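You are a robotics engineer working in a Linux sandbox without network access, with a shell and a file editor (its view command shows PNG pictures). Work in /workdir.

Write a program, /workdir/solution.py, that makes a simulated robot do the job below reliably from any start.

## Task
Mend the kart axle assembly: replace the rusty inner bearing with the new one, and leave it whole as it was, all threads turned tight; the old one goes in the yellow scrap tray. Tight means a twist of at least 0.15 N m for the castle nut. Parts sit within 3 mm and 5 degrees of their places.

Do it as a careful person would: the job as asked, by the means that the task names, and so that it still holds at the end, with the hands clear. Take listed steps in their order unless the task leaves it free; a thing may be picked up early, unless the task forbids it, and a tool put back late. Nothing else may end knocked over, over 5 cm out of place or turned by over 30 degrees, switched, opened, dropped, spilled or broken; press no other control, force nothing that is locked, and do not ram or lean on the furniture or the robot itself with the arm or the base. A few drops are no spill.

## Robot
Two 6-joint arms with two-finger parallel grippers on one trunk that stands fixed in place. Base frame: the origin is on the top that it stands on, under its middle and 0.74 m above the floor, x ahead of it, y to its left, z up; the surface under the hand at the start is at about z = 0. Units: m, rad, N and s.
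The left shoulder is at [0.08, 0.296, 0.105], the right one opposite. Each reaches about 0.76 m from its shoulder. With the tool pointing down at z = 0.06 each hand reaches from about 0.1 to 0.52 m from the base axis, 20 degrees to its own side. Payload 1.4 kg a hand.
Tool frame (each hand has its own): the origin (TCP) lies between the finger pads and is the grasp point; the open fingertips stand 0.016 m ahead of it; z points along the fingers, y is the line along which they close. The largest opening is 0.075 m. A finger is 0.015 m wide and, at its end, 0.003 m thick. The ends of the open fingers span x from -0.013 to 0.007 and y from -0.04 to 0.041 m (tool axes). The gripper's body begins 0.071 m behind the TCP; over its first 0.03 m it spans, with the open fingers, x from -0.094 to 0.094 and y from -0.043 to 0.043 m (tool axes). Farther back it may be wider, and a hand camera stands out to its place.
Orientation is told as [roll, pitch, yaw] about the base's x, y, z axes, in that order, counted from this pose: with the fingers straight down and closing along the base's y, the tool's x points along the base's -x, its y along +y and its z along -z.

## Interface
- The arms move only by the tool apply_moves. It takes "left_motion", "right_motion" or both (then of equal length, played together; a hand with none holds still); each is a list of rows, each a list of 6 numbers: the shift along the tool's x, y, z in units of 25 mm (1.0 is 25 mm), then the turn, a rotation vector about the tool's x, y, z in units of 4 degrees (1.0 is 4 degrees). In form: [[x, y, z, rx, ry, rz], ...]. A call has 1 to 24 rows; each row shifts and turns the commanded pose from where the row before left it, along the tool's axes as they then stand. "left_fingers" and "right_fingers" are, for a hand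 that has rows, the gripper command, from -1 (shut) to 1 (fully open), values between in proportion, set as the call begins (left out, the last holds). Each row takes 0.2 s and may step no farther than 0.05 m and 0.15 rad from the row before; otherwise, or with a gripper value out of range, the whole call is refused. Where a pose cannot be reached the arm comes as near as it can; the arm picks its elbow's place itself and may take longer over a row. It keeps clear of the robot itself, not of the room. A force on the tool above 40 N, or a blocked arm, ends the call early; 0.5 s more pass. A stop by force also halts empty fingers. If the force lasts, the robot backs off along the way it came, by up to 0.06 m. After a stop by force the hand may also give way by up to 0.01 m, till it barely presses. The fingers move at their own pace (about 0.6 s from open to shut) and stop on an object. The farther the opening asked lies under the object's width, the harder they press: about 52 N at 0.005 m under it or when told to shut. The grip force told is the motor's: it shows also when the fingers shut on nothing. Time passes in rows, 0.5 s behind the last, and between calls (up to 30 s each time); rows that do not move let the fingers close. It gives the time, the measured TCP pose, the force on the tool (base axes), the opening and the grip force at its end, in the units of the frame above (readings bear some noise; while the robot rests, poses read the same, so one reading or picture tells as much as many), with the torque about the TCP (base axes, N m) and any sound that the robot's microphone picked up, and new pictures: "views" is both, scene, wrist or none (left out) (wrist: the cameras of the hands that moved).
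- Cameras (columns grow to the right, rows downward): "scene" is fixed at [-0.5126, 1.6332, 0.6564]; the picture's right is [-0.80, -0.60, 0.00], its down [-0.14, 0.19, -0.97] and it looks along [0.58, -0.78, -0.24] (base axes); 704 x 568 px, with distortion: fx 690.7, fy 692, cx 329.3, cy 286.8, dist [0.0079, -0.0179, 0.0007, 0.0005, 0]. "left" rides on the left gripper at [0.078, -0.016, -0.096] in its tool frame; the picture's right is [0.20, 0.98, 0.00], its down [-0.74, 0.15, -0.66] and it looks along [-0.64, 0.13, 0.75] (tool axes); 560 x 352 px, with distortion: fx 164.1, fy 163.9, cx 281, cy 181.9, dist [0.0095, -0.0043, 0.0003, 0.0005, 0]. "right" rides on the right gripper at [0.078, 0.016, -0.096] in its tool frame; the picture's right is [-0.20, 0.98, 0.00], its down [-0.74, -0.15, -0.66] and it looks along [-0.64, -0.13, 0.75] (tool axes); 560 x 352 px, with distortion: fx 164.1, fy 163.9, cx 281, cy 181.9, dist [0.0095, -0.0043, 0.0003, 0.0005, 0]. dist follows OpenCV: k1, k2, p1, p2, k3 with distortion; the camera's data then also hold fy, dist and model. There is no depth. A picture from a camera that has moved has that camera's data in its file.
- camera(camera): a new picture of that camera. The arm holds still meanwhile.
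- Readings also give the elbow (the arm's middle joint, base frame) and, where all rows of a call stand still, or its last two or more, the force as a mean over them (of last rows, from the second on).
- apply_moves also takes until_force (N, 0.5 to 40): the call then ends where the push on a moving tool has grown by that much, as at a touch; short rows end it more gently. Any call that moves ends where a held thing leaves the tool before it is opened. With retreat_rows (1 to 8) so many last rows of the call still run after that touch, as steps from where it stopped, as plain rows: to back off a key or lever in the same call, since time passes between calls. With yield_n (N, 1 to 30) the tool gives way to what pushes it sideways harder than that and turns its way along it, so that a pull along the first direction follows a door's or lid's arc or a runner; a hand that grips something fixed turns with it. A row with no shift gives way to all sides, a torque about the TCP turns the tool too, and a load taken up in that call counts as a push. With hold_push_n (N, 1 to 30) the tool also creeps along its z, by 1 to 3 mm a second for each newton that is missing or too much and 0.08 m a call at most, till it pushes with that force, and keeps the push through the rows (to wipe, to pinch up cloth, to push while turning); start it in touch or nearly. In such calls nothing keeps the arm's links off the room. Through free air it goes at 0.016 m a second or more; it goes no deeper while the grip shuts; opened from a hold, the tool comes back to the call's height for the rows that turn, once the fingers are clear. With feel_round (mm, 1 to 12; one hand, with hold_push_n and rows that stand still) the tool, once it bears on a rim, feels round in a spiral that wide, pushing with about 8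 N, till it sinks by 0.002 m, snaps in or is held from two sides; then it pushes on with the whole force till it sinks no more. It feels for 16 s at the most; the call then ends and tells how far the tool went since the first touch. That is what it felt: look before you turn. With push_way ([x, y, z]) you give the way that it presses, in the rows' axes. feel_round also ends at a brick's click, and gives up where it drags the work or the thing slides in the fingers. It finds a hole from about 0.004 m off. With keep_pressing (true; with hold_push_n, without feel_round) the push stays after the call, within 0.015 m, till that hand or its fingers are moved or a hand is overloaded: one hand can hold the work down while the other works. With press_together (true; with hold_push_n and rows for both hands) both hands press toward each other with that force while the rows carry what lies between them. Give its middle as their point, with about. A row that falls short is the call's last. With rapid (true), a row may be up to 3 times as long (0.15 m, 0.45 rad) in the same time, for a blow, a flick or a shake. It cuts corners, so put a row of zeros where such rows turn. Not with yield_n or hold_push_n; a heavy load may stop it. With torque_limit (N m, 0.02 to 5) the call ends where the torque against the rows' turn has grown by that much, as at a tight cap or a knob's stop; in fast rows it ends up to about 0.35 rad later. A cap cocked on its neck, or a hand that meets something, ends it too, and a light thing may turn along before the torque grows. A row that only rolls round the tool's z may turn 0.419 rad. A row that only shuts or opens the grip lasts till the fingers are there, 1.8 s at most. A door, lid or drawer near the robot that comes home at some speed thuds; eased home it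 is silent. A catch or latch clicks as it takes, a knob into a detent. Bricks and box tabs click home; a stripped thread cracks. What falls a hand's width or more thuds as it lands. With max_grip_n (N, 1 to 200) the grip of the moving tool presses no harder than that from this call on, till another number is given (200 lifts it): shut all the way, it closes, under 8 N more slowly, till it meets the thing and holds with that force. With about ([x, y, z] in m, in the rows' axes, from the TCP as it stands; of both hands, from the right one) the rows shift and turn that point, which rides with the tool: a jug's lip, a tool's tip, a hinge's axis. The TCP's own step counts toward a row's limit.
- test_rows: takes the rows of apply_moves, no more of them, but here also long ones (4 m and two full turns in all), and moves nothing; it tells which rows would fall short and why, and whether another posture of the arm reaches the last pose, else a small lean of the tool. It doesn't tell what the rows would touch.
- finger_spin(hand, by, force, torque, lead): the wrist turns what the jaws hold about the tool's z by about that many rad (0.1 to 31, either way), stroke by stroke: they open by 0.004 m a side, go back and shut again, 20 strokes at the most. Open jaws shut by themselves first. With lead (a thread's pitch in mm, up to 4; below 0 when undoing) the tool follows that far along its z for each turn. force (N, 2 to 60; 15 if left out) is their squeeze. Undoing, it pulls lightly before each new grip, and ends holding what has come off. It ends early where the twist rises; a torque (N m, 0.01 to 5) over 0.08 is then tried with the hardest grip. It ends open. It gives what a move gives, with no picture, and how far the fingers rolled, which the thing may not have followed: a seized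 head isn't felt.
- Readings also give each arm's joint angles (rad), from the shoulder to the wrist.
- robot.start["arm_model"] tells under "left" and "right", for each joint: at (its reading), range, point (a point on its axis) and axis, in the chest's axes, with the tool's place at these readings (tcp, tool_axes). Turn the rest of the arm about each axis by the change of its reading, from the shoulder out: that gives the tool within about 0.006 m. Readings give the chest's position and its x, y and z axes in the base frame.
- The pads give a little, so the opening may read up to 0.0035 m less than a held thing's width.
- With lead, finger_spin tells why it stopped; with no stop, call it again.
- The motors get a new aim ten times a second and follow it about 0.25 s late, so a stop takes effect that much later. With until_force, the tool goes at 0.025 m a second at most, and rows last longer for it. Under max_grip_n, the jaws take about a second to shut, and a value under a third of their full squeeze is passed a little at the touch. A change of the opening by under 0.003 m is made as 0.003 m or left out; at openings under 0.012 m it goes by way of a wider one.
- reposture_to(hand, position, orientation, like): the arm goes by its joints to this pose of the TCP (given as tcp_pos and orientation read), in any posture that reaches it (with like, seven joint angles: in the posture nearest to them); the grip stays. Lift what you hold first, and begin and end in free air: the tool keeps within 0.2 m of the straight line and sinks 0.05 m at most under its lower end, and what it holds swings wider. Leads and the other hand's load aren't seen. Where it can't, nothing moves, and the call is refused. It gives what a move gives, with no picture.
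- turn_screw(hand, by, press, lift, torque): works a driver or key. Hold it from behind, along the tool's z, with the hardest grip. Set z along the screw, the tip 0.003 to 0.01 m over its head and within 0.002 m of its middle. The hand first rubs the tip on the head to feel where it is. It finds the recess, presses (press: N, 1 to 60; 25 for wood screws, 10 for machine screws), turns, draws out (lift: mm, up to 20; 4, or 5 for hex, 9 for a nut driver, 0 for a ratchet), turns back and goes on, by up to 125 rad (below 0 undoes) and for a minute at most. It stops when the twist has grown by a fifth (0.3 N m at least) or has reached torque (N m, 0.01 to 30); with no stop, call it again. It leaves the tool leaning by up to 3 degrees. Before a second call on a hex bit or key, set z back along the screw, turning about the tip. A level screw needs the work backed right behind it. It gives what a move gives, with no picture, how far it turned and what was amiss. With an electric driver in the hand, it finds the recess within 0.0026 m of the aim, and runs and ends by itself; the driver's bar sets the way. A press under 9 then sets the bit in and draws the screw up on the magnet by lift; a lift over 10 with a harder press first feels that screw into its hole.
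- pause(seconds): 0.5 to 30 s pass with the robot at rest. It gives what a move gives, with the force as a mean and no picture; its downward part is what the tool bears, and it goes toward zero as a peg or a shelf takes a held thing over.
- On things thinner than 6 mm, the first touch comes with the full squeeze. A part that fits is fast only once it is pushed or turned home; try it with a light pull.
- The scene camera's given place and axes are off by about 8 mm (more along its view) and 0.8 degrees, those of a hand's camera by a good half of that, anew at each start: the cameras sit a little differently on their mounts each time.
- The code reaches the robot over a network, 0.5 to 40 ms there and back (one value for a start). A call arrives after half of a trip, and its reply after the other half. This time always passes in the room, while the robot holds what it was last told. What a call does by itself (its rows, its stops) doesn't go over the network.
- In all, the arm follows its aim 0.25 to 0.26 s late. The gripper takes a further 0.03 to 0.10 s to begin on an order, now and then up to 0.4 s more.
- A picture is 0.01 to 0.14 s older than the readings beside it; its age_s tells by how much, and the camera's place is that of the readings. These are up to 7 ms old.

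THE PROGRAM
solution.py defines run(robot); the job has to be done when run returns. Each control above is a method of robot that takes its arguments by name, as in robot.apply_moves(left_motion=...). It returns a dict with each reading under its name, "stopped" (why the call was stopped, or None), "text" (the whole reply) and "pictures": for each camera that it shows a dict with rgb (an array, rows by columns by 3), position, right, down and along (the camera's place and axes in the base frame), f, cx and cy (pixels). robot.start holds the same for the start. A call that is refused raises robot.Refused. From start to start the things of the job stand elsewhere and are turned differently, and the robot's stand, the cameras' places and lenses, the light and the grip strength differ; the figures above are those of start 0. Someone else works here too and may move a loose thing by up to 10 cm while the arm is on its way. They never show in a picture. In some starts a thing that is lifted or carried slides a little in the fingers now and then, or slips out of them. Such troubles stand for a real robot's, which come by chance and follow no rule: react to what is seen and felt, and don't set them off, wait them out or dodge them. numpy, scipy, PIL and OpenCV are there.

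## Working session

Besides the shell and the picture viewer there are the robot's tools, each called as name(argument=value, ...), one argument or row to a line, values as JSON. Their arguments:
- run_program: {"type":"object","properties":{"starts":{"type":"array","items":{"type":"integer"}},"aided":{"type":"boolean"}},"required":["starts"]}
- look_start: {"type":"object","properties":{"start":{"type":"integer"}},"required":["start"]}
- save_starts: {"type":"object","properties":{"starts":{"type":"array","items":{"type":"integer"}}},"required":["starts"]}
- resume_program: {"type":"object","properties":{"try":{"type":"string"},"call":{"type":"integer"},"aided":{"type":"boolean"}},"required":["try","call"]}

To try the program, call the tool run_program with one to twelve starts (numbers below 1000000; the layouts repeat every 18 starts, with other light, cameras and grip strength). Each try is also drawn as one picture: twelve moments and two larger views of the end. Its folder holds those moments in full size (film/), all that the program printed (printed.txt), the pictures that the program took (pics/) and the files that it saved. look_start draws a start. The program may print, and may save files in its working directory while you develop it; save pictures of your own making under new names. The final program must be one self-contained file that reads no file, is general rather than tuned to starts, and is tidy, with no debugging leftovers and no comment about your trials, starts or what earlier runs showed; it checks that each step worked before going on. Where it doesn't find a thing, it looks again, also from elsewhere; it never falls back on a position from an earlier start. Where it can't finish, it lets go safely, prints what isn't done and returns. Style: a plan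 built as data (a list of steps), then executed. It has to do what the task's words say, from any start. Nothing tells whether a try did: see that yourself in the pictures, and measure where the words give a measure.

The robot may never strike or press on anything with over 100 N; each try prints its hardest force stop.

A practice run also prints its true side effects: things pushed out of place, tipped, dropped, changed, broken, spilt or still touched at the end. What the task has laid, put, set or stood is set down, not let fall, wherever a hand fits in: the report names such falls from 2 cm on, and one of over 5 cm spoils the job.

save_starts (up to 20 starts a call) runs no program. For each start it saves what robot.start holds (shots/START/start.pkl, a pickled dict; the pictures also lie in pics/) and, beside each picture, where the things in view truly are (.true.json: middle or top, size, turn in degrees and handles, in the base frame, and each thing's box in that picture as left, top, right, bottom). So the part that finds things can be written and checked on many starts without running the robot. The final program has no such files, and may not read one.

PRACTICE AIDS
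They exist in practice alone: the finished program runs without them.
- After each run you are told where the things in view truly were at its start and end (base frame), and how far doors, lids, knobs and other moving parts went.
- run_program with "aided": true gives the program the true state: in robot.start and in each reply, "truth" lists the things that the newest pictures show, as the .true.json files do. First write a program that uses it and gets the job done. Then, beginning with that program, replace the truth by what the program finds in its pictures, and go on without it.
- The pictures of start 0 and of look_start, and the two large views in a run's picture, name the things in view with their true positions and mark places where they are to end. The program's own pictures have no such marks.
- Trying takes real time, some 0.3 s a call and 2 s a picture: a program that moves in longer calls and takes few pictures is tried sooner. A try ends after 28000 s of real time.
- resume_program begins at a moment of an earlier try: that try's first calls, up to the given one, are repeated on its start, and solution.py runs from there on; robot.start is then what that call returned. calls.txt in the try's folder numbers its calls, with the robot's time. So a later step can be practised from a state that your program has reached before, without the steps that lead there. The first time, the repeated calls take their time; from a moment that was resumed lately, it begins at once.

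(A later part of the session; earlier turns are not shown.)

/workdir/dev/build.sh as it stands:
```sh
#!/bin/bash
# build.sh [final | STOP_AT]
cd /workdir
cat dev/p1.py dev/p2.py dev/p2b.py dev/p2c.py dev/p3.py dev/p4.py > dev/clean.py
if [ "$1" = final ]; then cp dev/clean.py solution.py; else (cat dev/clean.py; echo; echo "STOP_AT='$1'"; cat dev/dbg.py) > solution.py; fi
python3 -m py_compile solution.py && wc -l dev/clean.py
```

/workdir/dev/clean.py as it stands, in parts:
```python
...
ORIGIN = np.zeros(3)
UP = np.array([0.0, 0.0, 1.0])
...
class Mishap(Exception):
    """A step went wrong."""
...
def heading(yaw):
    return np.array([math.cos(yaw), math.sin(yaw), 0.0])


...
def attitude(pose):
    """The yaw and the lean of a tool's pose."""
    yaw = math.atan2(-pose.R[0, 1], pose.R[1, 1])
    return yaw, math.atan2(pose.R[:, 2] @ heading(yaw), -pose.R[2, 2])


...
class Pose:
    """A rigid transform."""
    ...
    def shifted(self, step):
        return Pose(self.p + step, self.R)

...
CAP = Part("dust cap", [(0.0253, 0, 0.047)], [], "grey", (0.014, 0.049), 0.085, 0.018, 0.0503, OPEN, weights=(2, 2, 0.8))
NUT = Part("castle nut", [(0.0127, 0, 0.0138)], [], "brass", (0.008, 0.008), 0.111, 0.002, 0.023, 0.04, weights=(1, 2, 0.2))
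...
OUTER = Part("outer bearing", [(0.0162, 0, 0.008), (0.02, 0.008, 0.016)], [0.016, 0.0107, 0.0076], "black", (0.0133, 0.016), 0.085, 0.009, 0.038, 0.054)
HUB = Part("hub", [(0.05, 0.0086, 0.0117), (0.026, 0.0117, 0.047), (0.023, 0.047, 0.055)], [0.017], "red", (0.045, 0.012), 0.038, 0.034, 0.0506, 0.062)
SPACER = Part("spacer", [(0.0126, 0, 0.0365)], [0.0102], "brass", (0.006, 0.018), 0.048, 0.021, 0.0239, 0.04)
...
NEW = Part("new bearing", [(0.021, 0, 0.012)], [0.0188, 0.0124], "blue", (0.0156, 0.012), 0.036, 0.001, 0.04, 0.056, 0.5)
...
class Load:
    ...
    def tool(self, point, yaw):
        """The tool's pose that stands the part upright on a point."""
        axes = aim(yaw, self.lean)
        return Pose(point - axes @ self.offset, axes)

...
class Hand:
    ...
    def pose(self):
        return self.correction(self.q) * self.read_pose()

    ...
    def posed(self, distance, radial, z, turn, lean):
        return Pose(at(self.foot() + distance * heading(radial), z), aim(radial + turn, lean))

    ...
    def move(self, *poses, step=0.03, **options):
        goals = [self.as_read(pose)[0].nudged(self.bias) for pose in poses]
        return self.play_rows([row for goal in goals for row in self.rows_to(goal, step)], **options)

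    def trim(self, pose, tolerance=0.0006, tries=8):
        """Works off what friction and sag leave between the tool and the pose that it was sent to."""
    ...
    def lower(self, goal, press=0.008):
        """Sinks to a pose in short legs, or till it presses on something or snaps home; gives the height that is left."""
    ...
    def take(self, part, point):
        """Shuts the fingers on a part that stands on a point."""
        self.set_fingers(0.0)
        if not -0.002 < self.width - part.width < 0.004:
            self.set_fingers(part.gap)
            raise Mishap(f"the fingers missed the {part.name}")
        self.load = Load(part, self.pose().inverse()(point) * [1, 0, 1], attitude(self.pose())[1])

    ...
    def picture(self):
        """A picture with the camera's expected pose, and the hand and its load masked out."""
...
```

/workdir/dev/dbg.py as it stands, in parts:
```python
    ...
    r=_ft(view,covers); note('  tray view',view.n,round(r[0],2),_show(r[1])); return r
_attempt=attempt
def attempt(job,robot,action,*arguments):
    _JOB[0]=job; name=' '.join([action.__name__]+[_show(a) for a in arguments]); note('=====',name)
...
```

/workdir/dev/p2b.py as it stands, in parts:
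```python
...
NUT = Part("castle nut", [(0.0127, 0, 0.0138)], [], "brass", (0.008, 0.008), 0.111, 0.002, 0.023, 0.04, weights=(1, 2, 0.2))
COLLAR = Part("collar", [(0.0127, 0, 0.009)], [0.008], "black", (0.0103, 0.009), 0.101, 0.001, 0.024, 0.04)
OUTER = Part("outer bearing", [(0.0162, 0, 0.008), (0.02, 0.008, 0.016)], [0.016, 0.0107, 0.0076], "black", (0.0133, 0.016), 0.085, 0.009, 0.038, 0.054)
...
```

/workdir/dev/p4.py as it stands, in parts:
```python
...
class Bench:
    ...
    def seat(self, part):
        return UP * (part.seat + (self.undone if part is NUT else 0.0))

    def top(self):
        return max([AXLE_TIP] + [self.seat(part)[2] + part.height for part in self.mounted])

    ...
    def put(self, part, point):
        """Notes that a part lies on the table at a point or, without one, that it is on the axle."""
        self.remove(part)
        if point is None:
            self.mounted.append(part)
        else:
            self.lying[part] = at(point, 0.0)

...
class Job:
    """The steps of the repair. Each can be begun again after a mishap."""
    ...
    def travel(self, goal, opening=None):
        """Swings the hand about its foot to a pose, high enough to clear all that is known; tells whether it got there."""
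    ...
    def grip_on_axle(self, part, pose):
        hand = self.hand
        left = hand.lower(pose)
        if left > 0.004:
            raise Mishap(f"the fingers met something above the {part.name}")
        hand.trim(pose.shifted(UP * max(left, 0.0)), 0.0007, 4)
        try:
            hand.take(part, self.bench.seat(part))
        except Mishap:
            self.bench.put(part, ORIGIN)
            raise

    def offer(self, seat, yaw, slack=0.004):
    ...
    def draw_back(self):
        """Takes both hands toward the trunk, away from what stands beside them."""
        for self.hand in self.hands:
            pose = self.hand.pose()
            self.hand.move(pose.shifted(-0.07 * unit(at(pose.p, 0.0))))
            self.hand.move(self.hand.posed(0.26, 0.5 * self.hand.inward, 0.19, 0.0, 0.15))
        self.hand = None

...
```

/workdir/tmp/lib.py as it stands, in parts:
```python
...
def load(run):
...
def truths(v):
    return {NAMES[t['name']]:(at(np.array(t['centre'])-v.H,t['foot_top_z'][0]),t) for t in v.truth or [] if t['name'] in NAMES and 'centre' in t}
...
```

View /workdir/tmp/s.png

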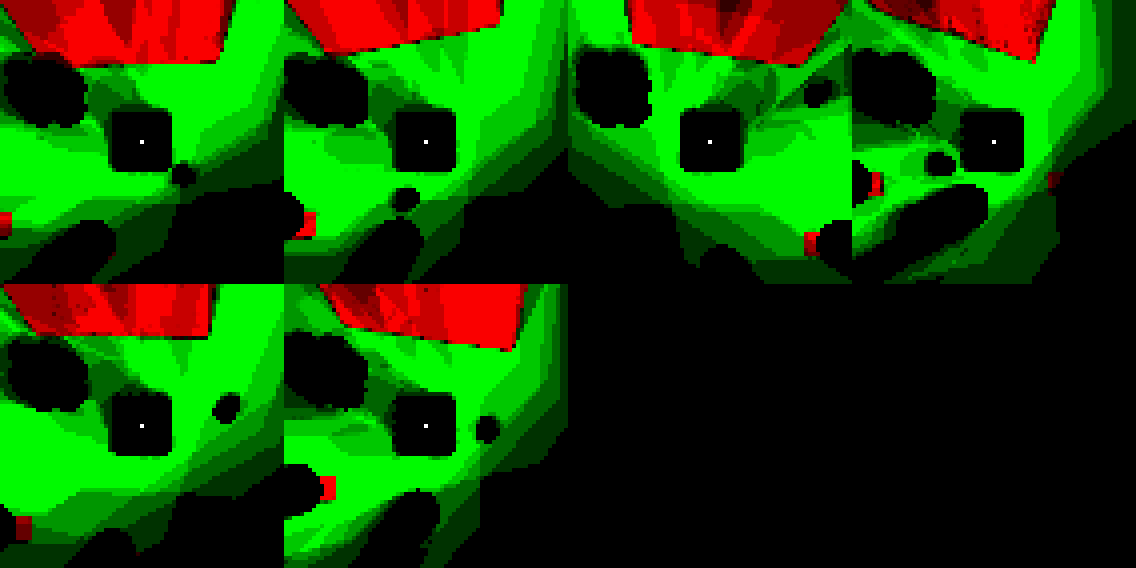

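```bash
cd /workdir && python3 - <<'EOF'
import re
def sub(f,a,b):
    s=open(f).read(); assert s.count(a)==1,(f,a,s.count(a)); open(f,'w').write(s.replace(a,b))
sub('dev/p2b.py','0.101, 0.001, 0.024, 0.04)','0.101, 0.001, 0.024, 0.034)')
sub('dev/p4.py','self.hand.move(self.hand.posed(0.26, 0.5 * self.hand.inward, 0.19, 0.0, 0.15))','self.hand.move(self.hand.posed(0.21, 0.3 * self.hand.inward, 0.21, 0.0, 0.25))')
sub('dev/p4.py','''        hand = self.hand
        left = hand.lower(pose)
        if left > 0.004:
            raise Mishap(f"the fingers met something above the {part.name}")
        hand.trim(pose.shifted(UP * max(left, 0.0)), 0.0007, 4)
        try:
            hand.take(part, self.bench.seat(part))
        except Mishap:
            self.bench.put(part, ORIGIN)
            raise
''','''        hand, depth = self.hand, 0.007 * (part is COLLAR)
        left = hand.lower(pose.shifted(-UP * depth)) - depth
        if left > 0.004:
            raise Mishap(f"the fingers met something above the {part.name}")
        hand.trim(pose.shifted(UP * (left if depth else max(left, 0.0))), 0.0007, 4)
        hand.take(part, self.bench.seat(part) + UP * (left + part.hold) * bool(depth))
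''')
s=open('dev/dbg.py').read()
s=s.replace("_attempt=attempt\n","""def _extra(job,tag):
    _STACK.append(tag); v=job.hand.picture(); _STACK.pop(); h=job.hand
    v.rec.update(tool=(h.pose().p,h.pose().R),offset=h.load and h.load.offset,held=h.load and h.load.part.name)
_wd=Job.withdraw
def _wd2(self): _wd(self); _extra(self,'after')
Job.withdraw=_wd2
_of=Job.offer
def _of2(self,seat,yaw,*a):
    self.travel(self.hand.load.tool(UP*(self.bench.top()+0.018),yaw)); _extra(self,'held'); return _of(self,seat,yaw,*a)
Job.offer=_of2
_pk=Job.free_spot
def _pk2(self): _extra(self,'off'); return _pk(self)
Job.free_spot=_pk2
_co=Job.close_on
def _co2(self,*a): _co(self,*a); _extra(self,'lifted')
Job.close_on=_co2
_attempt=attempt
""")
open('dev/dbg.py','w').write(s)
EOF
dev/build.sh ""
```

```text
1522 dev/clean.py
```

run_program(
  starts=[0,3,5,7,8,9,10,12,13,15,16,17],
  aided=true,
)

```text
start 0: the program ran to its end; ended at 942 s after 756 calls; force stops 0; side effects: none; picture: runs/019_start0/film.png
truly, at the start (base frame, m): new bearing middle [0.183, -0.222, 0.006], turned 43.0 degrees; kart hub middle [0.265, -0.12, 0.066], turned -90.0 degrees; dust cap middle [0.265, -0.12, 0.11], turned -90.0 degrees; yellow scrap tray top [0.37, 0.1, 0.004], turned -90.0 degrees; yellow scrap tray middle [0.37, 0.1, 0.014], turned -90.0 degrees; kart axle leaflet middle [0.545, -0.096, 0.133], turned -87.0 degrees; motor leaflet middle [0.59, 0.341, 0.133], turned 180.0 degrees; new spark plug middle [0.288, 0.515, 0.049], turned 180.0 degrees; carton leaflet middle [0.49, -0.621, 0.133], turned 0.0 degrees; reed block middle [0.222, 0.515, 0.027], turned 180.0 degrees; parts block middle [0.21, 0.515, 0.013], turned 180.0 degrees; small carburetor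 middle [0.135, 0.515, 0.064], turned 180.0 degrees; filter dish middle [0.3, 0.615, 0.006], turned 180.0 degrees; finned cylinder middle [0.703, 0.526, 0.026], turned -174.0 degrees; pleated filter middle [0.21, 0.615, 0.014], turned 180.0 degrees
truly, at the end (base frame, m): new bearing middle [0.265, -0.12, 0.042], turned -18.0 degrees; kart hub middle [0.265, -0.12, 0.066], turned -91.0 degrees; dust cap middle [0.265, -0.12, 0.11], turned -90.0 degrees; rusty inner bearing middle [0.382, 0.112, 0.01], turned -80.0 degrees; yellow scrap tray top [0.37, 0.1, 0.004], turned -90.0 degrees; new spark plug middle [0.288, 0.515, 0.049], turned 180.0 degrees; reed block middle [0.222, 0.515, 0.027], turned 180.0 degrees; small carburetor middle [0.135, 0.515, 0.064], turned 180.0 degrees; parts block middle [0.21, 0.515, 0.013], turned 180.0 degrees; yellow scrap tray middle [0.37, 0.1, 0.014], turned -90.0 degrees; kart axle leaflet middle [0.545, -0.096, 0.133], turned -87.0 degrees; motor leaflet middle [0.59, 0.341, 0.133], turned 180.0 degrees; pleated filter middle [0.21, 0.615, 0.014], turned 180.0 degrees
end 942s calls 738 cpu 38 [('r', True), ('l', False)]

start 3: the program ran to its end; ended at 954 s after 743 calls; force stops 0; side effects: none; picture: runs/019_start3/film.png
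truly, at the start (base frame, m): new bearing middle [0.105, 0.057, 0.006], turned 74.0 degrees; kart hub middle [0.165, -0.07, 0.066], turned -90.0 degrees; dust cap middle [0.165, -0.07, 0.11], turned -90.0 degrees; yellow scrap tray top [0.27, 0.15, 0.004], turned -90.0 degrees; motor leaflet middle [0.49, 0.394, 0.133], turned 180.0 degrees; yellow scrap tray middle [0.27, 0.15, 0.014], turned -90.0 degrees; carton leaflet middle [0.39, -0.571, 0.133], turned 0.0 degrees; kart axle leaflet middle [0.512, -0.008, 0.133], turned -108.0 degrees; new spark plug middle [0.188, 0.565, 0.049], turned 180.0 degrees; finned cylinder middle [0.603, 0.576, 0.026], turned -174.0 degrees; reed block middle [0.122, 0.565, 0.027], turned 180.0 degrees; parts block middle [0.11, 0.565, 0.013], turned 180.0 degrees; filter dish middle [0.2, 0.665, 0.006], turned 180.0 degrees
truly, at the end (base frame, m): new bearing middle [0.165, -0.07, 0.042], turned -12.0 degrees; kart hub middle [0.165, -0.07, 0.066], turned -108.0 degrees; dust cap middle [0.165, -0.07, 0.11], turned -90.0 degrees; rusty inner bearing middle [0.277, 0.155, 0.01], turned -100.0 degrees; yellow scrap tray top [0.27, 0.15, 0.004], turned -90.0 degrees; yellow scrap tray middle [0.27, 0.15, 0.014], turned -90.0 degrees; motor leaflet middle [0.49, 0.394, 0.133], turned 180.0 degrees; carton leaflet middle [0.39, -0.571, 0.133], turned 0.0 degrees; new spark plug middle [0.188, 0.565, 0.049], turned 180.0 degrees; reed block middle [0.122, 0.565, 0.027], turned 180.0 degrees; parts block middle [0.11, 0.565, 0.013], turned 180.0 degrees
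end 954s calls 727 cpu 37 [('r', True), ('l', False)]

start 5: the program ran to its end; ended at 1249 s after 1110 calls; force stops 0; side effects: none; picture: runs/019_start5/film.png
truly, at the start (base frame, m): new bearing middle [0.378, -0.106, 0.006], turned -32.0 degrees; kart hub middle [0.315, 0.03, 0.066], turned -90.0 degrees; dust cap middle [0.315, 0.03, 0.11], turned -90.0 degrees; yellow scrap tray top [0.42, 0.25, 0.004], turned -90.0 degrees; yellow scrap tray middle [0.42, 0.25, 0.014], turned -90.0 degrees; carton leaflet middle [0.54, -0.471, 0.133], turned 0.0 degrees; motor leaflet middle [0.64, 0.491, 0.133], turned 180.0 degrees; kart axle leaflet middle [0.616, 0.038, 0.133], turned -83.0 degrees; new spark plug middle [0.338, 0.665, 0.049], turned 180.0 degrees; reed block middle [0.272, 0.665, 0.027], turned 180.0 degrees; label feeder middle [0.23, -0.654, 0.038], turned 0.0 degrees; parts block middle [0.26, 0.665, 0.013], turned 180.0 degrees; small returns carton left top flap middle [0.43, -0.695, 0.01], turned to 0.0 degrees (shut 90.0, open 0.0); small returns carton front top flap middle [0.465, -0.691, 0.004], turned to 0.0 degrees (shut 90.0, open 0.0)
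truly, at the end (base frame, m): kart hub middle [0.315, 0.03, 0.066], turned -91.0 degrees; dust cap middle [0.315, 0.03, 0.11], turned -91.0 degrees; rusty inner bearing middle [0.431, 0.248, 0.01], turned -52.0 degrees; yellow scrap tray top [0.42, 0.25, 0.004], turned -90.0 degrees; yellow scrap tray middle [0.42, 0.25, 0.014], turned -90.0 degrees; carton leaflet middle [0.54, -0.471, 0.133], turned 0.0 degrees
truly, parts that move: small returns carton left top flap turns from 90 (shut) to 0 (open) degrees: 0 at the start, 0 to 0 on the way, 0 at the end; small returns carton front top flap turns from 90 (shut) to 0 (open) degrees: 0 at the start, 0 to 0 on the way, 0 at the end
[333s #219] set_aside outer bearing: Mishap('the fingers missed the outer bearing')
[346s #235] set_aside outer bearing: Mishap('the fingers missed the outer bearing')
[359s #250] set_aside outer bearing: Mishap('the fingers missed the outer bearing')
[809s #728] screw castle nut: Mishap('the castle nut does not go on')
[940s #887] screw castle nut: Mishap('the castle nut does not go on')
end 1249s calls 1090 cpu 44 [('l', True), ('r', False)]

start 7: the program ran to its end; ended at 1135 s after 986 calls; force stops 0; side effects: none; picture: runs/019_start7/film.png
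truly, at the start (base frame, m): new bearing middle [0.435, -0.226, 0.006], turned -22.0 degrees; kart hub middle [0.315, -0.12, 0.066], turned -90.0 degrees; dust cap middle [0.315, -0.12, 0.11], turned -90.0 degrees; yellow scrap tray top [0.42, 0.1, 0.004], turned -90.0 degrees; yellow scrap tray middle [0.42, 0.1, 0.014], turned -90.0 degrees; motor leaflet middle [0.64, 0.341, 0.133], turned 180.0 degrees; kart axle leaflet middle [0.588, -0.008, 0.133], turned -89.0 degrees; new spark plug middle [0.338, 0.515, 0.049], turned 180.0 degrees; reed block middle [0.272, 0.515, 0.027], turned 180.0 degrees; parts block middle [0.26, 0.515, 0.013], turned 180.0 degrees; carton leaflet middle [0.54, -0.621, 0.133], turned 0.0 degrees; small carburetor middle [0.185, 0.515, 0.064], turned 180.0 degrees; filter dish middle [0.35, 0.615, 0.006], turned 180.0 degrees
truly, at the end (base frame, m): new bearing middle [0.315, -0.12, 0.042], turned 0.0 degrees; kart hub middle [0.314, -0.12, 0.066], turned -90.0 degrees; dust cap middle [0.314, -0.12, 0.11], turned -90.0 degrees; rusty inner bearing middle [0.426, 0.108, 0.01], turned -77.0 degrees; yellow scrap tray top [0.42, 0.1, 0.004], turned -90.0 degrees; small carburetor middle [0.185, 0.515, 0.064], turned 180.0 degrees; new spark plug middle [0.338, 0.515, 0.049], turned 180.0 degrees; reed block middle [0.272, 0.515, 0.027], turned 180.0 degrees; parts block middle [0.26, 0.515, 0.013], turned 180.0 degrees; yellow scrap tray middle [0.42, 0.1, 0.014], turned -90.0 degrees
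end 1135s calls 968 cpu 44 [('r', True), ('l', False)]

start 8: the program ran to its end; ended at 1128 s after 944 calls; force stops 0; side effects: none; picture: runs/019_start8/film.png
truly, at the start (base frame, m): new bearing middle [0.39, -0.125, 0.006], turned -106.0 degrees; kart hub middle [0.315, -0.02, 0.066], turned -90.0 degrees; dust cap middle [0.315, -0.02, 0.11], turned -90.0 degrees; yellow scrap tray top [0.42, 0.2, 0.004], turned -90.0 degrees; yellow scrap tray middle [0.42, 0.2, 0.014], turned -90.0 degrees; carton leaflet middle [0.54, -0.521, 0.133], turned 0.0 degrees; motor leaflet middle [0.64, 0.441, 0.133], turned 180.0 degrees; new spark plug middle [0.338, 0.615, 0.049], turned 180.0 degrees; reed block middle [0.272, 0.615, 0.027], turned 180.0 degrees; parts block middle [0.26, 0.615, 0.013], turned 180.0 degrees; kart axle leaflet middle [0.634, 0.016, 0.133], turned -79.0 degrees; small carburetor middle [0.185, 0.615, 0.064], turned 180.0 degrees; filter dish middle [0.35, 0.715, 0.006], turned 180.0 degrees; label feeder middle [0.23, -0.704, 0.038], turned 0.0 degrees
truly, at the end (base frame, m): new bearing middle [0.315, -0.02, 0.042], turned -86.0 degrees; kart hub middle [0.315, -0.02, 0.066], turned -87.0 degrees; flanged outer bearing middle [0.315, -0.02, 0.093], turned -87.0 degrees; rusty inner bearing middle [0.429, 0.196, 0.01], turned -50.0 degrees; yellow scrap tray top [0.42, 0.2, 0.004], turned -90.0 degrees; yellow scrap tray middle [0.42, 0.2, 0.014], turned -90.0 degrees; new spark plug middle [0.338, 0.615, 0.049], turned 180.0 degrees; small carburetor middle [0.185, 0.615, 0.064], turned 180.0 degrees; reed block middle [0.272, 0.615, 0.027], turned 180.0 degrees; carton leaflet middle [0.54, -0.521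, 0.133], turned 0.0 degrees; parts block middle [0.26, 0.615, 0.013], turned 180.0 degrees
[796s #695] screw castle nut: Mishap('the castle nut does not go on')
end 1128s calls 928 cpu 48 [('r', True), ('l', True)]

start 9: the program ran to its end; ended at 1014 s after 805 calls; force stops 0; side effects: none; picture: runs/019_start9/film.png
truly, at the start (base frame, m): new bearing middle [0.111, 0.151, 0.006], turned -5.0 degrees; kart hub middle [0.215, 0.03, 0.066], turned -90.0 degrees; dust cap middle [0.215, 0.03, 0.11], turned -90.0 degrees; yellow scrap tray top [0.32, 0.25, 0.004], turned -90.0 degrees; yellow scrap tray middle [0.32, 0.25, 0.014], turned -90.0 degrees; carton leaflet middle [0.44, -0.471, 0.133], turned 0.0 degrees; kart axle leaflet middle [0.535, 0.087, 0.133], turned -103.0 degrees; motor leaflet middle [0.54, 0.491, 0.133], turned 180.0 degrees; new spark plug middle [0.238, 0.665, 0.049], turned 180.0 degrees; reed block middle [0.172, 0.665, 0.027], turned 180.0 degrees
truly, at the end (base frame, m): kart hub middle [0.215, 0.03, 0.066], turned -89.0 degrees; dust cap middle [0.215, 0.03, 0.11], turned -90.0 degrees; rusty inner bearing middle [0.326, 0.249, 0.01], turned -42.0 degrees; yellow scrap tray top [0.32, 0.25, 0.004], turned -90.0 degrees; yellow scrap tray middle [0.32, 0.25, 0.014], turned -90.0 degrees; carton leaflet middle [0.44, -0.471, 0.133], turned 0.0 degrees; motor leaflet middle [0.54, 0.491, 0.133], turned 180.0 degrees; kart axle leaflet middle [0.535, 0.087, 0.133], turned -103.0 degrees
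[499s #382] mount spacer: Mishap('the fingers missed the spacer')
end 1014s calls 787 cpu 42 [('l', True), ('r', True)]

start 10: the program ran to its end; ended at 985 s after 777 calls; force stops 0; side effects: none; picture: runs/019_start10/film.png
truly, at the start (base frame, m): new bearing middle [0.292, -0.249, 0.006], turned -52.0 degrees; kart hub middle [0.315, -0.07, 0.066], turned -90.0 degrees; dust cap middle [0.315, -0.07, 0.11], turned -90.0 degrees; yellow scrap tray top [0.42, 0.15, 0.004], turned -90.0 degrees; yellow scrap tray middle [0.42, 0.15, 0.014], turned -90.0 degrees; new spark plug middle [0.338, 0.565, 0.049], turned 180.0 degrees; motor leaflet middle [0.665, 0.398, 0.133], turned 180.0 degrees; reed block middle [0.272, 0.565, 0.027], turned 180.0 degrees; parts block middle [0.26, 0.565, 0.013], turned 180.0 degrees; carton leaflet middle [0.54, -0.571, 0.133], turned 0.0 degrees; kart axle leaflet middle [0.633, 0.049, 0.133], turned -105.0 degrees; small carburetor middle [0.185, 0.565, 0.064], turned 180.0 degrees; filter dish middle [0.35, 0.665, 0.006], turned 180.0 degrees; pleated filter middle [0.26, 0.665, 0.014], turned 180.0 degrees; filter cover middle [0.17, 0.655, 0.005], turned 180.0 degrees
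truly, at the end (base frame, m): new bearing middle [0.315, -0.07, 0.042], turned -22.0 degrees; kart hub middle [0.315, -0.071, 0.066], turned -92.0 degrees; dust cap middle [0.315, -0.07, 0.11], turned -90.0 degrees; rusty inner bearing middle [0.429, 0.161, 0.01], turned -81.0 degrees; yellow scrap tray top [0.42, 0.15, 0.004], turned -90.0 degrees; yellow scrap tray middle [0.42, 0.15, 0.014], turned -90.0 degrees; small carburetor middle [0.185, 0.565, 0.064], turned 180.0 degrees; reed block middle [0.272, 0.565, 0.027], turned 180.0 degrees; parts block middle [0.26, 0.565, 0.013], turned 180.0 degrees
[575s #451] mount outer bearing: Mishap('the fingers missed the outer bearing')
end 984s calls 759 cpu 37 [('r', True), ('l', False)]

start 12: the program ran to its end; ended at 688 s after 486 calls; force stops 0; side effects: none; picture: runs/019_start12/film.png
truly, at the start (base frame, m): new bearing middle [0.349, 0.128, 0.006], turned -52.0 degrees; kart hub middle [0.215, 0.03, 0.066], turned -90.0 degrees; dust cap middle [0.215, 0.03, 0.11], turned -90.0 degrees; yellow scrap tray top [0.32, 0.25, 0.004], turned -90.0 degrees; yellow scrap tray middle [0.32, 0.25, 0.014], turned -90.0 degrees; carton leaflet middle [0.44, -0.471, 0.133], turned 0.0 degrees; kart axle leaflet middle [0.535, 0.13, 0.133], turned -82.0 degrees; motor leaflet middle [0.54, 0.491, 0.133], turned 180.0 degrees; new spark plug middle [0.238, 0.665, 0.049], turned 180.0 degrees; reed block middle [0.172, 0.665, 0.027], turned 180.0 degrees; parts block middle [0.16, 0.665, 0.013], turned 180.0 degrees
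truly, at the end (base frame, m): new bearing middle [0.376, 0.068, 0.006], turned -50.0 degrees; bearing spacer tube middle [0.115, -0.029, 0.018], turned -108.0 degrees; kart hub middle [0.174, -0.11, 0.028], turned -97.0 degrees; flanged outer bearing middle [0.096, 0.051, 0.008], turned -113.0 degrees; axle collar middle [0.275, 0.129, 0.005], turned -69.0 degrees; castle nut middle [0.217, 0.151, 0.008], turned -134.0 degrees; dust cap middle [0.335, 0.033, 0.025], turned -74.0 degrees; rusty inner bearing middle [0.328, 0.249, 0.01], turned -37.0 degrees; yellow scrap tray top [0.32, 0.25, 0.004], turned -90.0 degrees; yellow scrap tray middle [0.32, 0.25, 0.014], turned -90.0 degrees; carton leaflet middle [0.44, -0.471, 0.133], turned 0.0 degrees; kart axle leaflet middle [0.535, 0.13, 0.133], turned -82.0 degrees; motor leaflet middle [0.54, 0.491, 0.133], turned 180.0 degrees
[331s #222] set_aside outer bearing: Mishap('the fingers missed the outer bearing')
[344s #237] set_aside outer bearing: Mishap('the fingers missed the outer bearing')
[505s #365] mount new bearing: Mishap('the new bearing could not be approached')
[548s #386] mount new bearing: Mishap('the new bearing could not be approached')
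[592s #407] mount new bearing: Mishap('the new bearing could not be approached')
[636s #428] mount new bearing: Mishap('the new bearing could not be approached')
[679s #449] mount new bearing: Mishap('the new bearing could not be approached')
Stopped: the new bearing could not be approached. Not done: fit the new bearing; fit the spacer; fit the hub; fit the outer bearing; fit the collar; screw the castle nut tight; press on the dust cap; take the hands clear
end 688s calls 452 cpu 45 [('l', True), ('r', False)]

start 13: the program ran to its end; ended at 984 s after 742 calls; force stops 0; side effects: none; picture: runs/019_start13/film.png
truly, at the start (base frame, m): new bearing middle [0.379, -0.145, 0.006], turned -20.0 degrees; kart hub middle [0.265, -0.02, 0.066], turned -90.0 degrees; dust cap middle [0.265, -0.02, 0.11], turned -90.0 degrees; yellow scrap tray top [0.37, 0.2, 0.004], turned -90.0 degrees; yellow scrap tray middle [0.37, 0.2, 0.014], turned -90.0 degrees; motor leaflet middle [0.59, 0.441, 0.133], turned 180.0 degrees; carton leaflet middle [0.49, -0.521, 0.133], turned 0.0 degrees; kart axle leaflet middle [0.605, 0.093, 0.133], turned -102.0 degrees; new spark plug middle [0.288, 0.615, 0.049], turned 180.0 degrees; reed block middle [0.222, 0.615, 0.027], turned 180.0 degrees; parts block middle [0.21, 0.615, 0.013], turned 180.0 degrees; small carburetor middle [0.135, 0.615, 0.064], turned 180.0 degrees; filter dish middle [0.3, 0.715, 0.006], turned 180.0 degrees
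truly, at the end (base frame, m): new bearing middle [0.265, -0.02, 0.042], turned 8.0 degrees; kart hub middle [0.264, -0.02, 0.066], turned -89.0 degrees; flanged outer bearing middle [0.265, -0.02, 0.093], turned -88.0 degrees; dust cap middle [0.264, -0.02, 0.11], turned -90.0 degrees; rusty inner bearing middle [0.381, 0.198, 0.01], turned -50.0 degrees; yellow scrap tray top [0.371, 0.202, 0.004], turned -90.0 degrees; yellow scrap tray middle [0.371, 0.202, 0.014], turned -90.0 degrees; carton leaflet middle [0.49, -0.521, 0.133], turned 0.0 degrees; new spark plug middle [0.288, 0.615, 0.049], turned 180.0 degrees; motor leaflet middle [0.59, 0.441, 0.133], turned 180.0 degrees; reed block middle [0.222, 0.615, 0.027], turned 180.0 degrees; small carburetor middle [0.135, 0.615, 0.064], turned 180.0 degrees
end 984s calls 728 cpu 40 [('r', True), ('l', True)]

start 15: the program ran to its end; ended at 1150 s after 975 calls; force stops 0; side effects: none; picture: runs/019_start15/film.png
truly, at the start (base frame, m): new bearing middle [0.283, -0.065, 0.006], turned 19.0 degrees; kart hub middle [0.265, 0.03, 0.066], turned -90.0 degrees; dust cap middle [0.265, 0.03, 0.11], turned -90.0 degrees; yellow scrap tray top [0.37, 0.25, 0.004], turned -90.0 degrees; yellow scrap tray middle [0.37, 0.25, 0.014], turned -90.0 degrees; carton leaflet middle [0.49, -0.471, 0.133], turned 0.0 degrees; kart axle leaflet middle [0.582, 0.119, 0.133], turned -89.0 degrees; motor leaflet middle [0.59, 0.491, 0.133], turned 180.0 degrees; new spark plug middle [0.288, 0.665, 0.049], turned 180.0 degrees; small returns carton front top flap middle [0.415, -0.691, 0.004], turned to 0.0 degrees (shut 90.0, open 0.0); small returns carton left top flap middle [0.38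, -0.695, 0.01], turned to 0.0 degrees (shut 90.0, open 0.0); reed block middle [0.222, 0.665, 0.027], turned 180.0 degrees; label feeder middle [0.18, -0.654, 0.038], turned 0.0 degrees; parts block middle [0.21, 0.665, 0.013], turned 180.0 degrees
truly, at the end (base frame, m): kart hub middle [0.265, 0.03, 0.066], turned -98.0 degrees; dust cap middle [0.265, 0.03, 0.11], turned -90.0 degrees; rusty inner bearing middle [0.378, 0.248, 0.01], turned -53.0 degrees; yellow scrap tray top [0.37, 0.25, 0.004], turned -90.0 degrees; yellow scrap tray middle [0.37, 0.25, 0.014], turned -90.0 degrees; carton leaflet middle [0.49, -0.471, 0.133], turned 0.0 degrees; kart axle leaflet middle [0.582, 0.119, 0.133], turned -89.0 degrees
truly, parts that move: small returns carton front top flap turns from 90 (shut) to 0 (open) degrees: 0 at the start, 0 to 0 on the way, 0 at the end; small returns carton left top flap turns from 90 (shut) to 0 (open) degrees: 0 at the start, 0 to 0 on the way, 0 at the end
[631s #495] mount outer bearing: Mishap('the outer bearing slipped out of the fingers')
[831s #731] screw castle nut: Mishap('the castle nut does not go on')
end 1150s calls 956 cpu 47 [('l', True), ('r', True)]

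start 16: the program ran to its end; ended at 735 s after 525 calls; force stops 0; side effects: none; picture: runs/019_start16/film.png
truly, at the start (base frame, m): new bearing middle [0.085, -0.146, 0.006], turned 140.0 degrees; kart hub middle [0.215, -0.12, 0.066], turned -90.0 degrees; dust cap middle [0.215, -0.12, 0.11], turned -90.0 degrees; yellow scrap tray top [0.32, 0.1, 0.004], turned -90.0 degrees; yellow scrap tray middle [0.32, 0.1, 0.014], turned -90.0 degrees; motor leaflet middle [0.54, 0.341, 0.133], turned 180.0 degrees; kart axle leaflet middle [0.532, -0.031, 0.133], turned -78.0 degrees; carton leaflet middle [0.44, -0.621, 0.133], turned 0.0 degrees; new spark plug middle [0.238, 0.515, 0.049], turned 180.0 degrees; reed block middle [0.172, 0.515, 0.027], turned 180.0 degrees; parts block middle [0.16, 0.515, 0.013], turned 180.0 degrees; finned cylinder middle [0.653, 0.526, 0.026], turned -174.0 degrees; small carburetor middle [0.085, 0.515, 0.064], turned 180.0 degrees
truly, at the end (base frame, m): new bearing middle [0.085, -0.146, 0.006], turned 140.0 degrees; bearing spacer tube middle [0.337, -0.122, 0.018], turned -101.0 degrees; kart hub middle [0.195, 0.059, 0.028], turned -65.0 degrees; flanged outer bearing middle [0.135, -0.02, 0.008], turned -60.0 degrees; axle collar middle [0.316, -0.203, 0.005], turned -120.0 degrees; castle nut middle [0.094, -0.081, 0.008], turned -128.0 degrees; dust cap middle [0.254, -0.243, 0.025], turned -122.0 degrees; rusty inner bearing middle [0.332, 0.111, 0.01], turned -78.0 degrees; yellow scrap tray top [0.32, 0.1, 0.004], turned -90.0 degrees; new spark plug middle [0.238, 0.515, 0.049], turned 180.0 degrees; motor leaflet middle [0.54, 0.341, 0.133], turned 180.0 degrees; yellow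 scrap tray middle [0.32, 0.1, 0.014], turned -90.0 degrees; reed block middle [0.172, 0.515, 0.027], turned 180.0 degrees; parts block middle [0.16, 0.515, 0.013], turned 180.0 degrees; small carburetor middle [0.085, 0.515, 0.064], turned 180.0 degrees; kart axle leaflet middle [0.532, -0.031, 0.133], turned -78.0 degrees
[515s #336] mount new bearing: Mishap('the new bearing could not be approached')
[567s #352] mount new bearing: Mishap('the new bearing could not be approached')
[621s #369] mount new bearing: Mishap('the new bearing could not be approached')
[674s #385] mount new bearing: Mishap('the new bearing could not be approached')
[728s #402] mount new bearing: Mishap('the new bearing could not be approached')
Stopped: the new bearing could not be approached. Not done: fit the new bearing; fit the spacer; fit the hub; fit the outer bearing; fit the collar; screw the castle nut tight; press on the dust cap; take the hands clear
end 735s calls 405 cpu 51 [('r', True), ('l', True)]

start 17: the program ran to its end; ended at 990 s after 798 calls; force stops 0; side effects: none; picture: runs/019_start17/film.png
truly, at the start (base frame, m): new bearing middle [0.417, -0.163, 0.006], turned -120.0 degrees; kart hub middle [0.315, 0.08, 0.066], turned -90.0 degrees; dust cap middle [0.315, 0.08, 0.11], turned -90.0 degrees; yellow scrap tray top [0.42, 0.3, 0.004], turned -90.0 degrees; yellow scrap tray middle [0.42, 0.3, 0.014], turned -90.0 degrees; carton leaflet middle [0.54, -0.421, 0.133], turned 0.0 degrees; kart axle leaflet middle [0.635, 0.062, 0.133], turned -84.0 degrees; motor leaflet middle [0.64, 0.541, 0.133], turned 180.0 degrees; label feeder middle [0.23, -0.604, 0.038], turned 0.0 degrees; small returns carton back top flap middle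 [0.615, -0.641, 0.013], turned to 0.0 degrees (shut 90.0, open 0.0); new spark plug middle [0.338, 0.715, 0.049], turned 180.0 degrees; reed block middle [0.272, 0.715, 0.027], turned 180.0 degrees
truly, at the end (base frame, m): kart hub middle [0.315, 0.08, 0.066], turned -89.0 degrees; dust cap middle [0.315, 0.08, 0.11], turned -90.0 degrees; rusty inner bearing middle [0.427, 0.302, 0.01], turned -47.0 degrees; yellow scrap tray top [0.42, 0.3, 0.004], turned -90.0 degrees; yellow scrap tray middle [0.42, 0.3, 0.014], turned -90.0 degrees; carton leaflet middle [0.54, -0.421, 0.133], turned 0.0 degrees; label feeder middle [0.23, -0.604, 0.038], turned 0.0 degrees
truly, parts that move: small returns carton back top flap turns from 90 (shut) to 0 (open) degrees: 0 at the start, 0 to 0 on the way, 0 at the end
end 990s calls 782 cpu 37 [('l', True), ('r', False)]
```

```bash
cd /workdir && python3 tmp/summ.py 019_start{0,3,5,7,8,9,10,12,13,15,16,17} | grep -v -E '^(draw_back|find_supplies|stand_down)' | sed -E 's/spot\([^)]*\)//; s/  +/ /g' | cut -c1-210 | grep -E '^---|!!|screw|castle|L[2-9][0-9]\.|f-|f\([+-][0-9]{2}|f\([^,]*,[+-][0-9]{2}|REACH|THUD'
```

```text
--- 019_start0
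find_assembly #4 37s s0.94 s0.92 s0.96 s0.97 s0.72 s0.96 s0.86 f(-82,-102)0.97
set_aside castle nut #61 206s s0.81 NF NF NT L13.0 f(+0.3,-0.3)0.72
mount spacer #355 48s f(+63.5,+23.9)0.86 f(+6.5,+3.3)0.89 f(+0.4,+0.1)0.9 L0.4 L3.6
screw castle nut #529 263s f(+1.1,-1.1)0.74 L9.2 L11.6 L11.4 L11.6 L6.4 STOP#692 TT
--- 019_start3
find_assembly #4 38s s0.98 s1.0 s0.99 s0.98 s0.81 s0.99 s0.95 f(-59,127)0.86
set_aside castle nut #60 204s s0.79 NF NF NT L12.3 f(-0.8,-0.6)0.74
screw castle nut #510 265s f(-1.5,-1.0)0.79 L7.8 L11.6 L11.4 L11.9 L6.3 STOP#672 TT
--- 019_start5
find_assembly #4 37s s0.98 s0.95 s1.0 s0.99 s0.75 s0.91 s0.97 f(62,-135)0.75
set_aside castle nut #60 225s s0.83 NF NF NF NT L12.6 f(+0.9,+0.1)0.73
set_aside outer bearin #206 66s s0.86 L-1.8 !!#219'the fingers missed the outer bearing') s0.84 L0.1 !!#235'the fingers missed the outer bearing') s0.83 L-3.3 !!#250'the fingers missed the outer bearing') s0.86
screw castle nut #580 509s f(+0.7,-0.3)0.76 L9.9 L12.3 L12.0 L12.6 L12.1 L12.6 L12.1 L12.5 L12.4 L12.0 L12.2 L12.4 !!#728'the castle nut does not go on') L12.5 f(+0.9,+0.3)0.75 f(+1.5,+1.2)0.73 L9.6 L12.2 L12.2
--- 019_start7
find_assembly #4 38s s0.96 s0.94 s0.93 s0.97 s0.8 s0.99 s0.88 f(119,-106)0.82
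set_aside castle nut #61 290s s0.8 NF NF NF NF NT L10.0 f(-2.5,+0.7)0.75
screw castle nut #635 359s f(-2.5,-0.5)0.75 L6.5 L5.3 STOP#912 TT
--- 019_start8
find_assembly #4 37s s0.97 s0.98 s0.95 s0.99 s0.76 s0.89 s0.96 f(75,-105)0.87
set_aside castle nut #60 203s s0.67 NF NF NT L10.4 f(-2.2,-1.3)0.68
screw castle nut #554 393s f(-1.6,-1.5)0.74 L6.3 L10.1 L10.1 L10.5 L10.5 L10.3 L10.7 L10.5 L10.4 L10.4 L10.3 L10.5 !!#695'the castle nut does not go on') L8.6 f(-2.5,-1.6)0.76 f(-2.3,-1.5)0.76 L6.0 L5.4 STOP#86
--- 019_start9
find_assembly #4 37s s1.0 s0.99 s0.98 s0.98 s0.82 s0.91 s0.97 f- f- f(-104,122)0.89
set_aside castle nut #63 208s s0.88 NF NF NT L12.5 f(+1.1,-0.6)0.74
mount spacer #372 106s f(+3.1,-0.7)0.93 L-1.5 !!#382'the fingers missed the spacer') f(-22.2,-61.7)0.85 s1.0 s1.0 s0.94 s0.91 s0.97 s0.98 s1.0 f(+1.0,+1.3)0.9 L0.1 L6.2
screw castle nut #588 249s f(+0.7,+0.5)0.72 L9.1 L6.2 STOP#735 TT
--- 019_start10
find_assembly #4 37s s0.98 s0.93 s0.94 s0.97 s0.78 s0.94 s0.92 f(-24,-179)0.92
set_aside castle nut #60 209s s0.61 NF NF NT L15.0 f(-0.5,-0.1)0.72
mount outer bearing #440 47s f(-0.2,+0.0)0.81 L-1.1 !!#451'the fingers missed the outer bearing') f(-26.4,+44.3)0.79 f(-0.5,-1.0)0.78 L0.1 L6.3
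screw castle nut #523 282s f(-1.5,-1.0)0.67 L8.9 L11.2 L11.2 L6.6 STOP#697 TT
--- 019_start12
set_aside castle nut #61 213s s0.81 NF NF NT L13.0 f(+1.0,-0.3)0.74
set_aside outer bearin #207 52s s0.86 L-1.9 !!#222'the fingers missed the outer bearing') s0.85 L-0.3 !!#237'the fingers missed the outer bearing') s0.79 L0.2 L10.4 f(+0.5,-3.5)0.63
mount new bearing #347 211s f(+26.5,-59.4)0.77 f- f(-1.3,-1.0)0.89 f- f(+0.0,-0.3)0.89 f- f(+0.8,+1.0)0.87 f- f(-1.3,-1.5)0.9 !!#365'the new bearing could not be approached') REACH#366 f- f(+0.6,+0.3)0.88 f- f(
<lambda> #449 9s REACH#450
--- 019_start13
find_assembly #4 37s s0.98 s1.0 s0.98 s1.0 s0.8 s0.92 s0.96 f(112,-125)0.85
set_aside castle nut #59 216s s0.75 NF NF NT L9.5 f(-1.8,-1.2)0.73
screw castle nut #527 260s f(-3.0,-1.6)0.74 L6.2 L10.7 L5.3 STOP#680 TT
--- 019_start15
find_assembly #4 37s s0.98 s0.99 s1.0 s0.95 s0.81 s0.87 s0.96 f(17,-95)0.79
set_aside castle nut #59 221s s0.93 NF NF NF NT L16.6 f(-3.0,+0.2)0.77
mount outer bearing #483 52s f(-0.2,-0.2)0.78 L-1.3 STOP#495 !!#495'the outer bearing slipped out of the fingers f(-9.9,+29.9)0.73 f(+0.5,-0.8)0.78 L0.5 L6.3
screw castle nut #569 384s f(-2.0,+1.5)0.76 L8.2 L9.6 L15.0 L14.9 L14.9 L14.9 L15.1 L14.9 L15.1 L14.9 L15.3 L14.7 !!#731'the castle nut does not go on') L14.5 f(-1.2,+0.6)0.7 f(-1.3,+0.5)0.72 L8.0 L5.9 STOP#883
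--- 019_start16
find_assembly #4 38s s0.99 s1.0 s0.98 s0.99 s0.78 s0.98 s0.94 f- f- f(-130,-27)0.95
set_aside castle nut #57 204s s0.67 NF NF NT L13.4 f(+1.0,-2.5)0.69
mount new bearing #300 298s s1.0 s1.0 s0.98 s1.0 s0.94 s1.0 s1.0 !!#336'the new bearing could not be approached') REACH#337 !!#352'the new bearing could not be approached') !!#369'the new bearing could not be a
<lambda> #402 7s REACH#403
--- 019_start17
find_assembly #4 38s s0.98 s0.95 s0.98 s0.96 s0.75 s0.94 s0.96 f- f(102,-242)0.68
set_aside castle nut #60 226s s0.93 NF NF NF NT L11.6 f(+2.3,+0.0)0.71
screw castle nut #560 263s f(+0.4,+0.4)0.75 L8.3 L11.0 L6.1 STOP#720 TT
```

```bash
cd /workdir && cat > tmp/h1.py <<'EOF'
import glob,os; exec(open('tmp/lib.py').read())
runs=sorted((os.path.basename(p) for p in glob.glob('runs/019_*')),key=lambda r:int(r.split('start')[1]))
first=True
for part in (NUT,COLLAR,OUTER,HUB,SPACER,NEW,CAP):
  print(part.name)
  for run in runs:
    out=[]
    for v in load(run):
        if v.tag.endswith('held') and v.rec['held']==part.name:
            T=truths(v)
            if part not in T: out.append('unseen'); continue
            tool=Pose(*v.rec['tool']); p,t=T[part]
            if first: print(t); first=False
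            c=np.array(t['centre'])-v.H; est=tool(v.rec['offset'])+UP*part.height/2
            yaw=attitude(tool)[0]; e=(c-est)*1000
            out.append(f'({e@heading(yaw):+.1f},{e@heading(yaw+math.pi/2):+.1f},{e[2]:+.1f}|{t.get("tilt")})')
    print(' ',run[9:],*out,end=';')
  print()
EOF
python3 tmp/h1.py
```

```text
castle nut
{'name': 'castle nut', 'centre': [0.267, -0.118, 0.151], 'size': [0.024, 0.028, 0.015], 'yaw': -90.0, 'tilt': 1, 'foot_top_z': [0.143, 0.159]}
  0 (+0.6,-3.5,-0.8|1);  3 (-1.1,-1.1,-0.1|0);  5 (+0.7,+1.4,-1.0|1) (+0.8,+1.5,-1.4|1) (-0.3,+1.0,-1.3|1);  7 (-0.5,+1.0,-0.1|0);  8 (+0.6,+1.4,+0.8|0) (+0.7,+0.7,+1.0|0);  9 (-0.3,+0.6,-0.6|1);  10 (-2.7,+0.8,-0.4|1);  12;  13 (+0.8,+1.0,+0.5|1);  15 (-0.2,+1.0,-4.6|2) (-0.3,+0.9,+0.1|0);  16;  17 (+1.6,+1.3,-0.2|0);
collar
  0 (+1.4,-0.8,-1.9|0);  3 (+1.8,-1.4,-1.4|1);  5 (+0.1,+1.6,-2.1|0);  7 (+1.8,+0.4,-0.1|0);  8 (+1.3,-0.1,-0.5|0);  9 (-0.9,+0.7,-1.8|0);  10 (-0.5,-0.2,-1.3|0);  12;  13 (+0.5,+0.5,-0.1|0);  15 (+0.3,-0.1,-1.4|1);  16;  17 (-0.3,-0.5,-0.6|0);
outer bearing
  0 (+2.0,-1.0,+0.1|0);  3 (+1.3,-1.3,-0.8|1);  5 (+0.6,+1.3,+0.1|0);  7 (+1.6,+0.3,+0.8|1);  8 (+1.7,+0.5,+0.2|1);  9 (+0.5,+1.0,-0.2|1);  10 (+0.5,-0.4,+1.6|1);  12;  13 (+0.5,-0.1,-0.7|1);  15 (+0.3,-0.2,+0.0|0);  16;  17 (+0.4,-0.5,-1.2|1);
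hub
  0 (+2.1,-0.9,-0.2|2);  3 (+2.9,-1.7,-0.6|2);  5 (+0.6,+2.0,-0.7|3);  7 (+1.6,+0.4,+1.2|1);  8 (+1.7,+0.6,+0.0|3);  9 (+0.5,+0.9,-3.2|3);  10 (+1.3,+0.3,+0.6|2);  12;  13 (+0.8,+0.8,+1.2|2);  15 (+1.8,-1.6,-0.1|2);  16;  17 (+0.1,+0.4,-0.7|2);
spacer
  0 (+0.3,-1.2,+1.7|1);  3 (+2.2,-1.4,+0.3|1);  5 (+0.7,+1.0,-0.6|1);  7 (+2.6,-0.2,-0.7|0);  8 (+2.3,+0.1,+1.2|0);  9 (+0.5,+0.3,-0.5|1);  10 (+1.0,+0.6,-0.2|0);  12;  13 (+2.4,+0.9,+0.2|1);  15 (+0.8,-1.0,-1.0|1);  16;  17 (+0.5,+0.5,-0.9|1);
new bearing
  0 (+2.1,-0.8,-1.2|2);  3 (+3.7,-1.2,-0.7|1);  5 (-1.2,+1.3,-1.5|1);  7 (+1.9,-0.3,-0.4|1);  8 (+2.0,-0.2,-0.1|1);  9 (-1.6,+0.7,-1.2|1);  10 (+1.4,+0.3,-0.6|0);  12;  13 (+1.8,+0.5,-0.5|1);  15 (-0.4,+1.3,+0.3|0);  16;  17 (+3.3,+0.3,-1.3|1);
dust cap
  0 (+0.4,-1.3,+1.3|0);  3 (+1.7,-2.0,+1.1|1);  5 (-0.2,+1.6,+2.3|0);  7 (+0.6,+0.3,+0.8|0);  8 (+1.2,+0.5,+2.0|0);  9 (+0.3,+1.5,+1.4|1);  10 (+0.7,+0.9,+2.4|0);  12;  13 (+0.7,+0.4,+1.7|0);  15 (-1.0,-1.2,+2.2|0);  16;  17 (+0.3,+0.2,+3.1|0);
```

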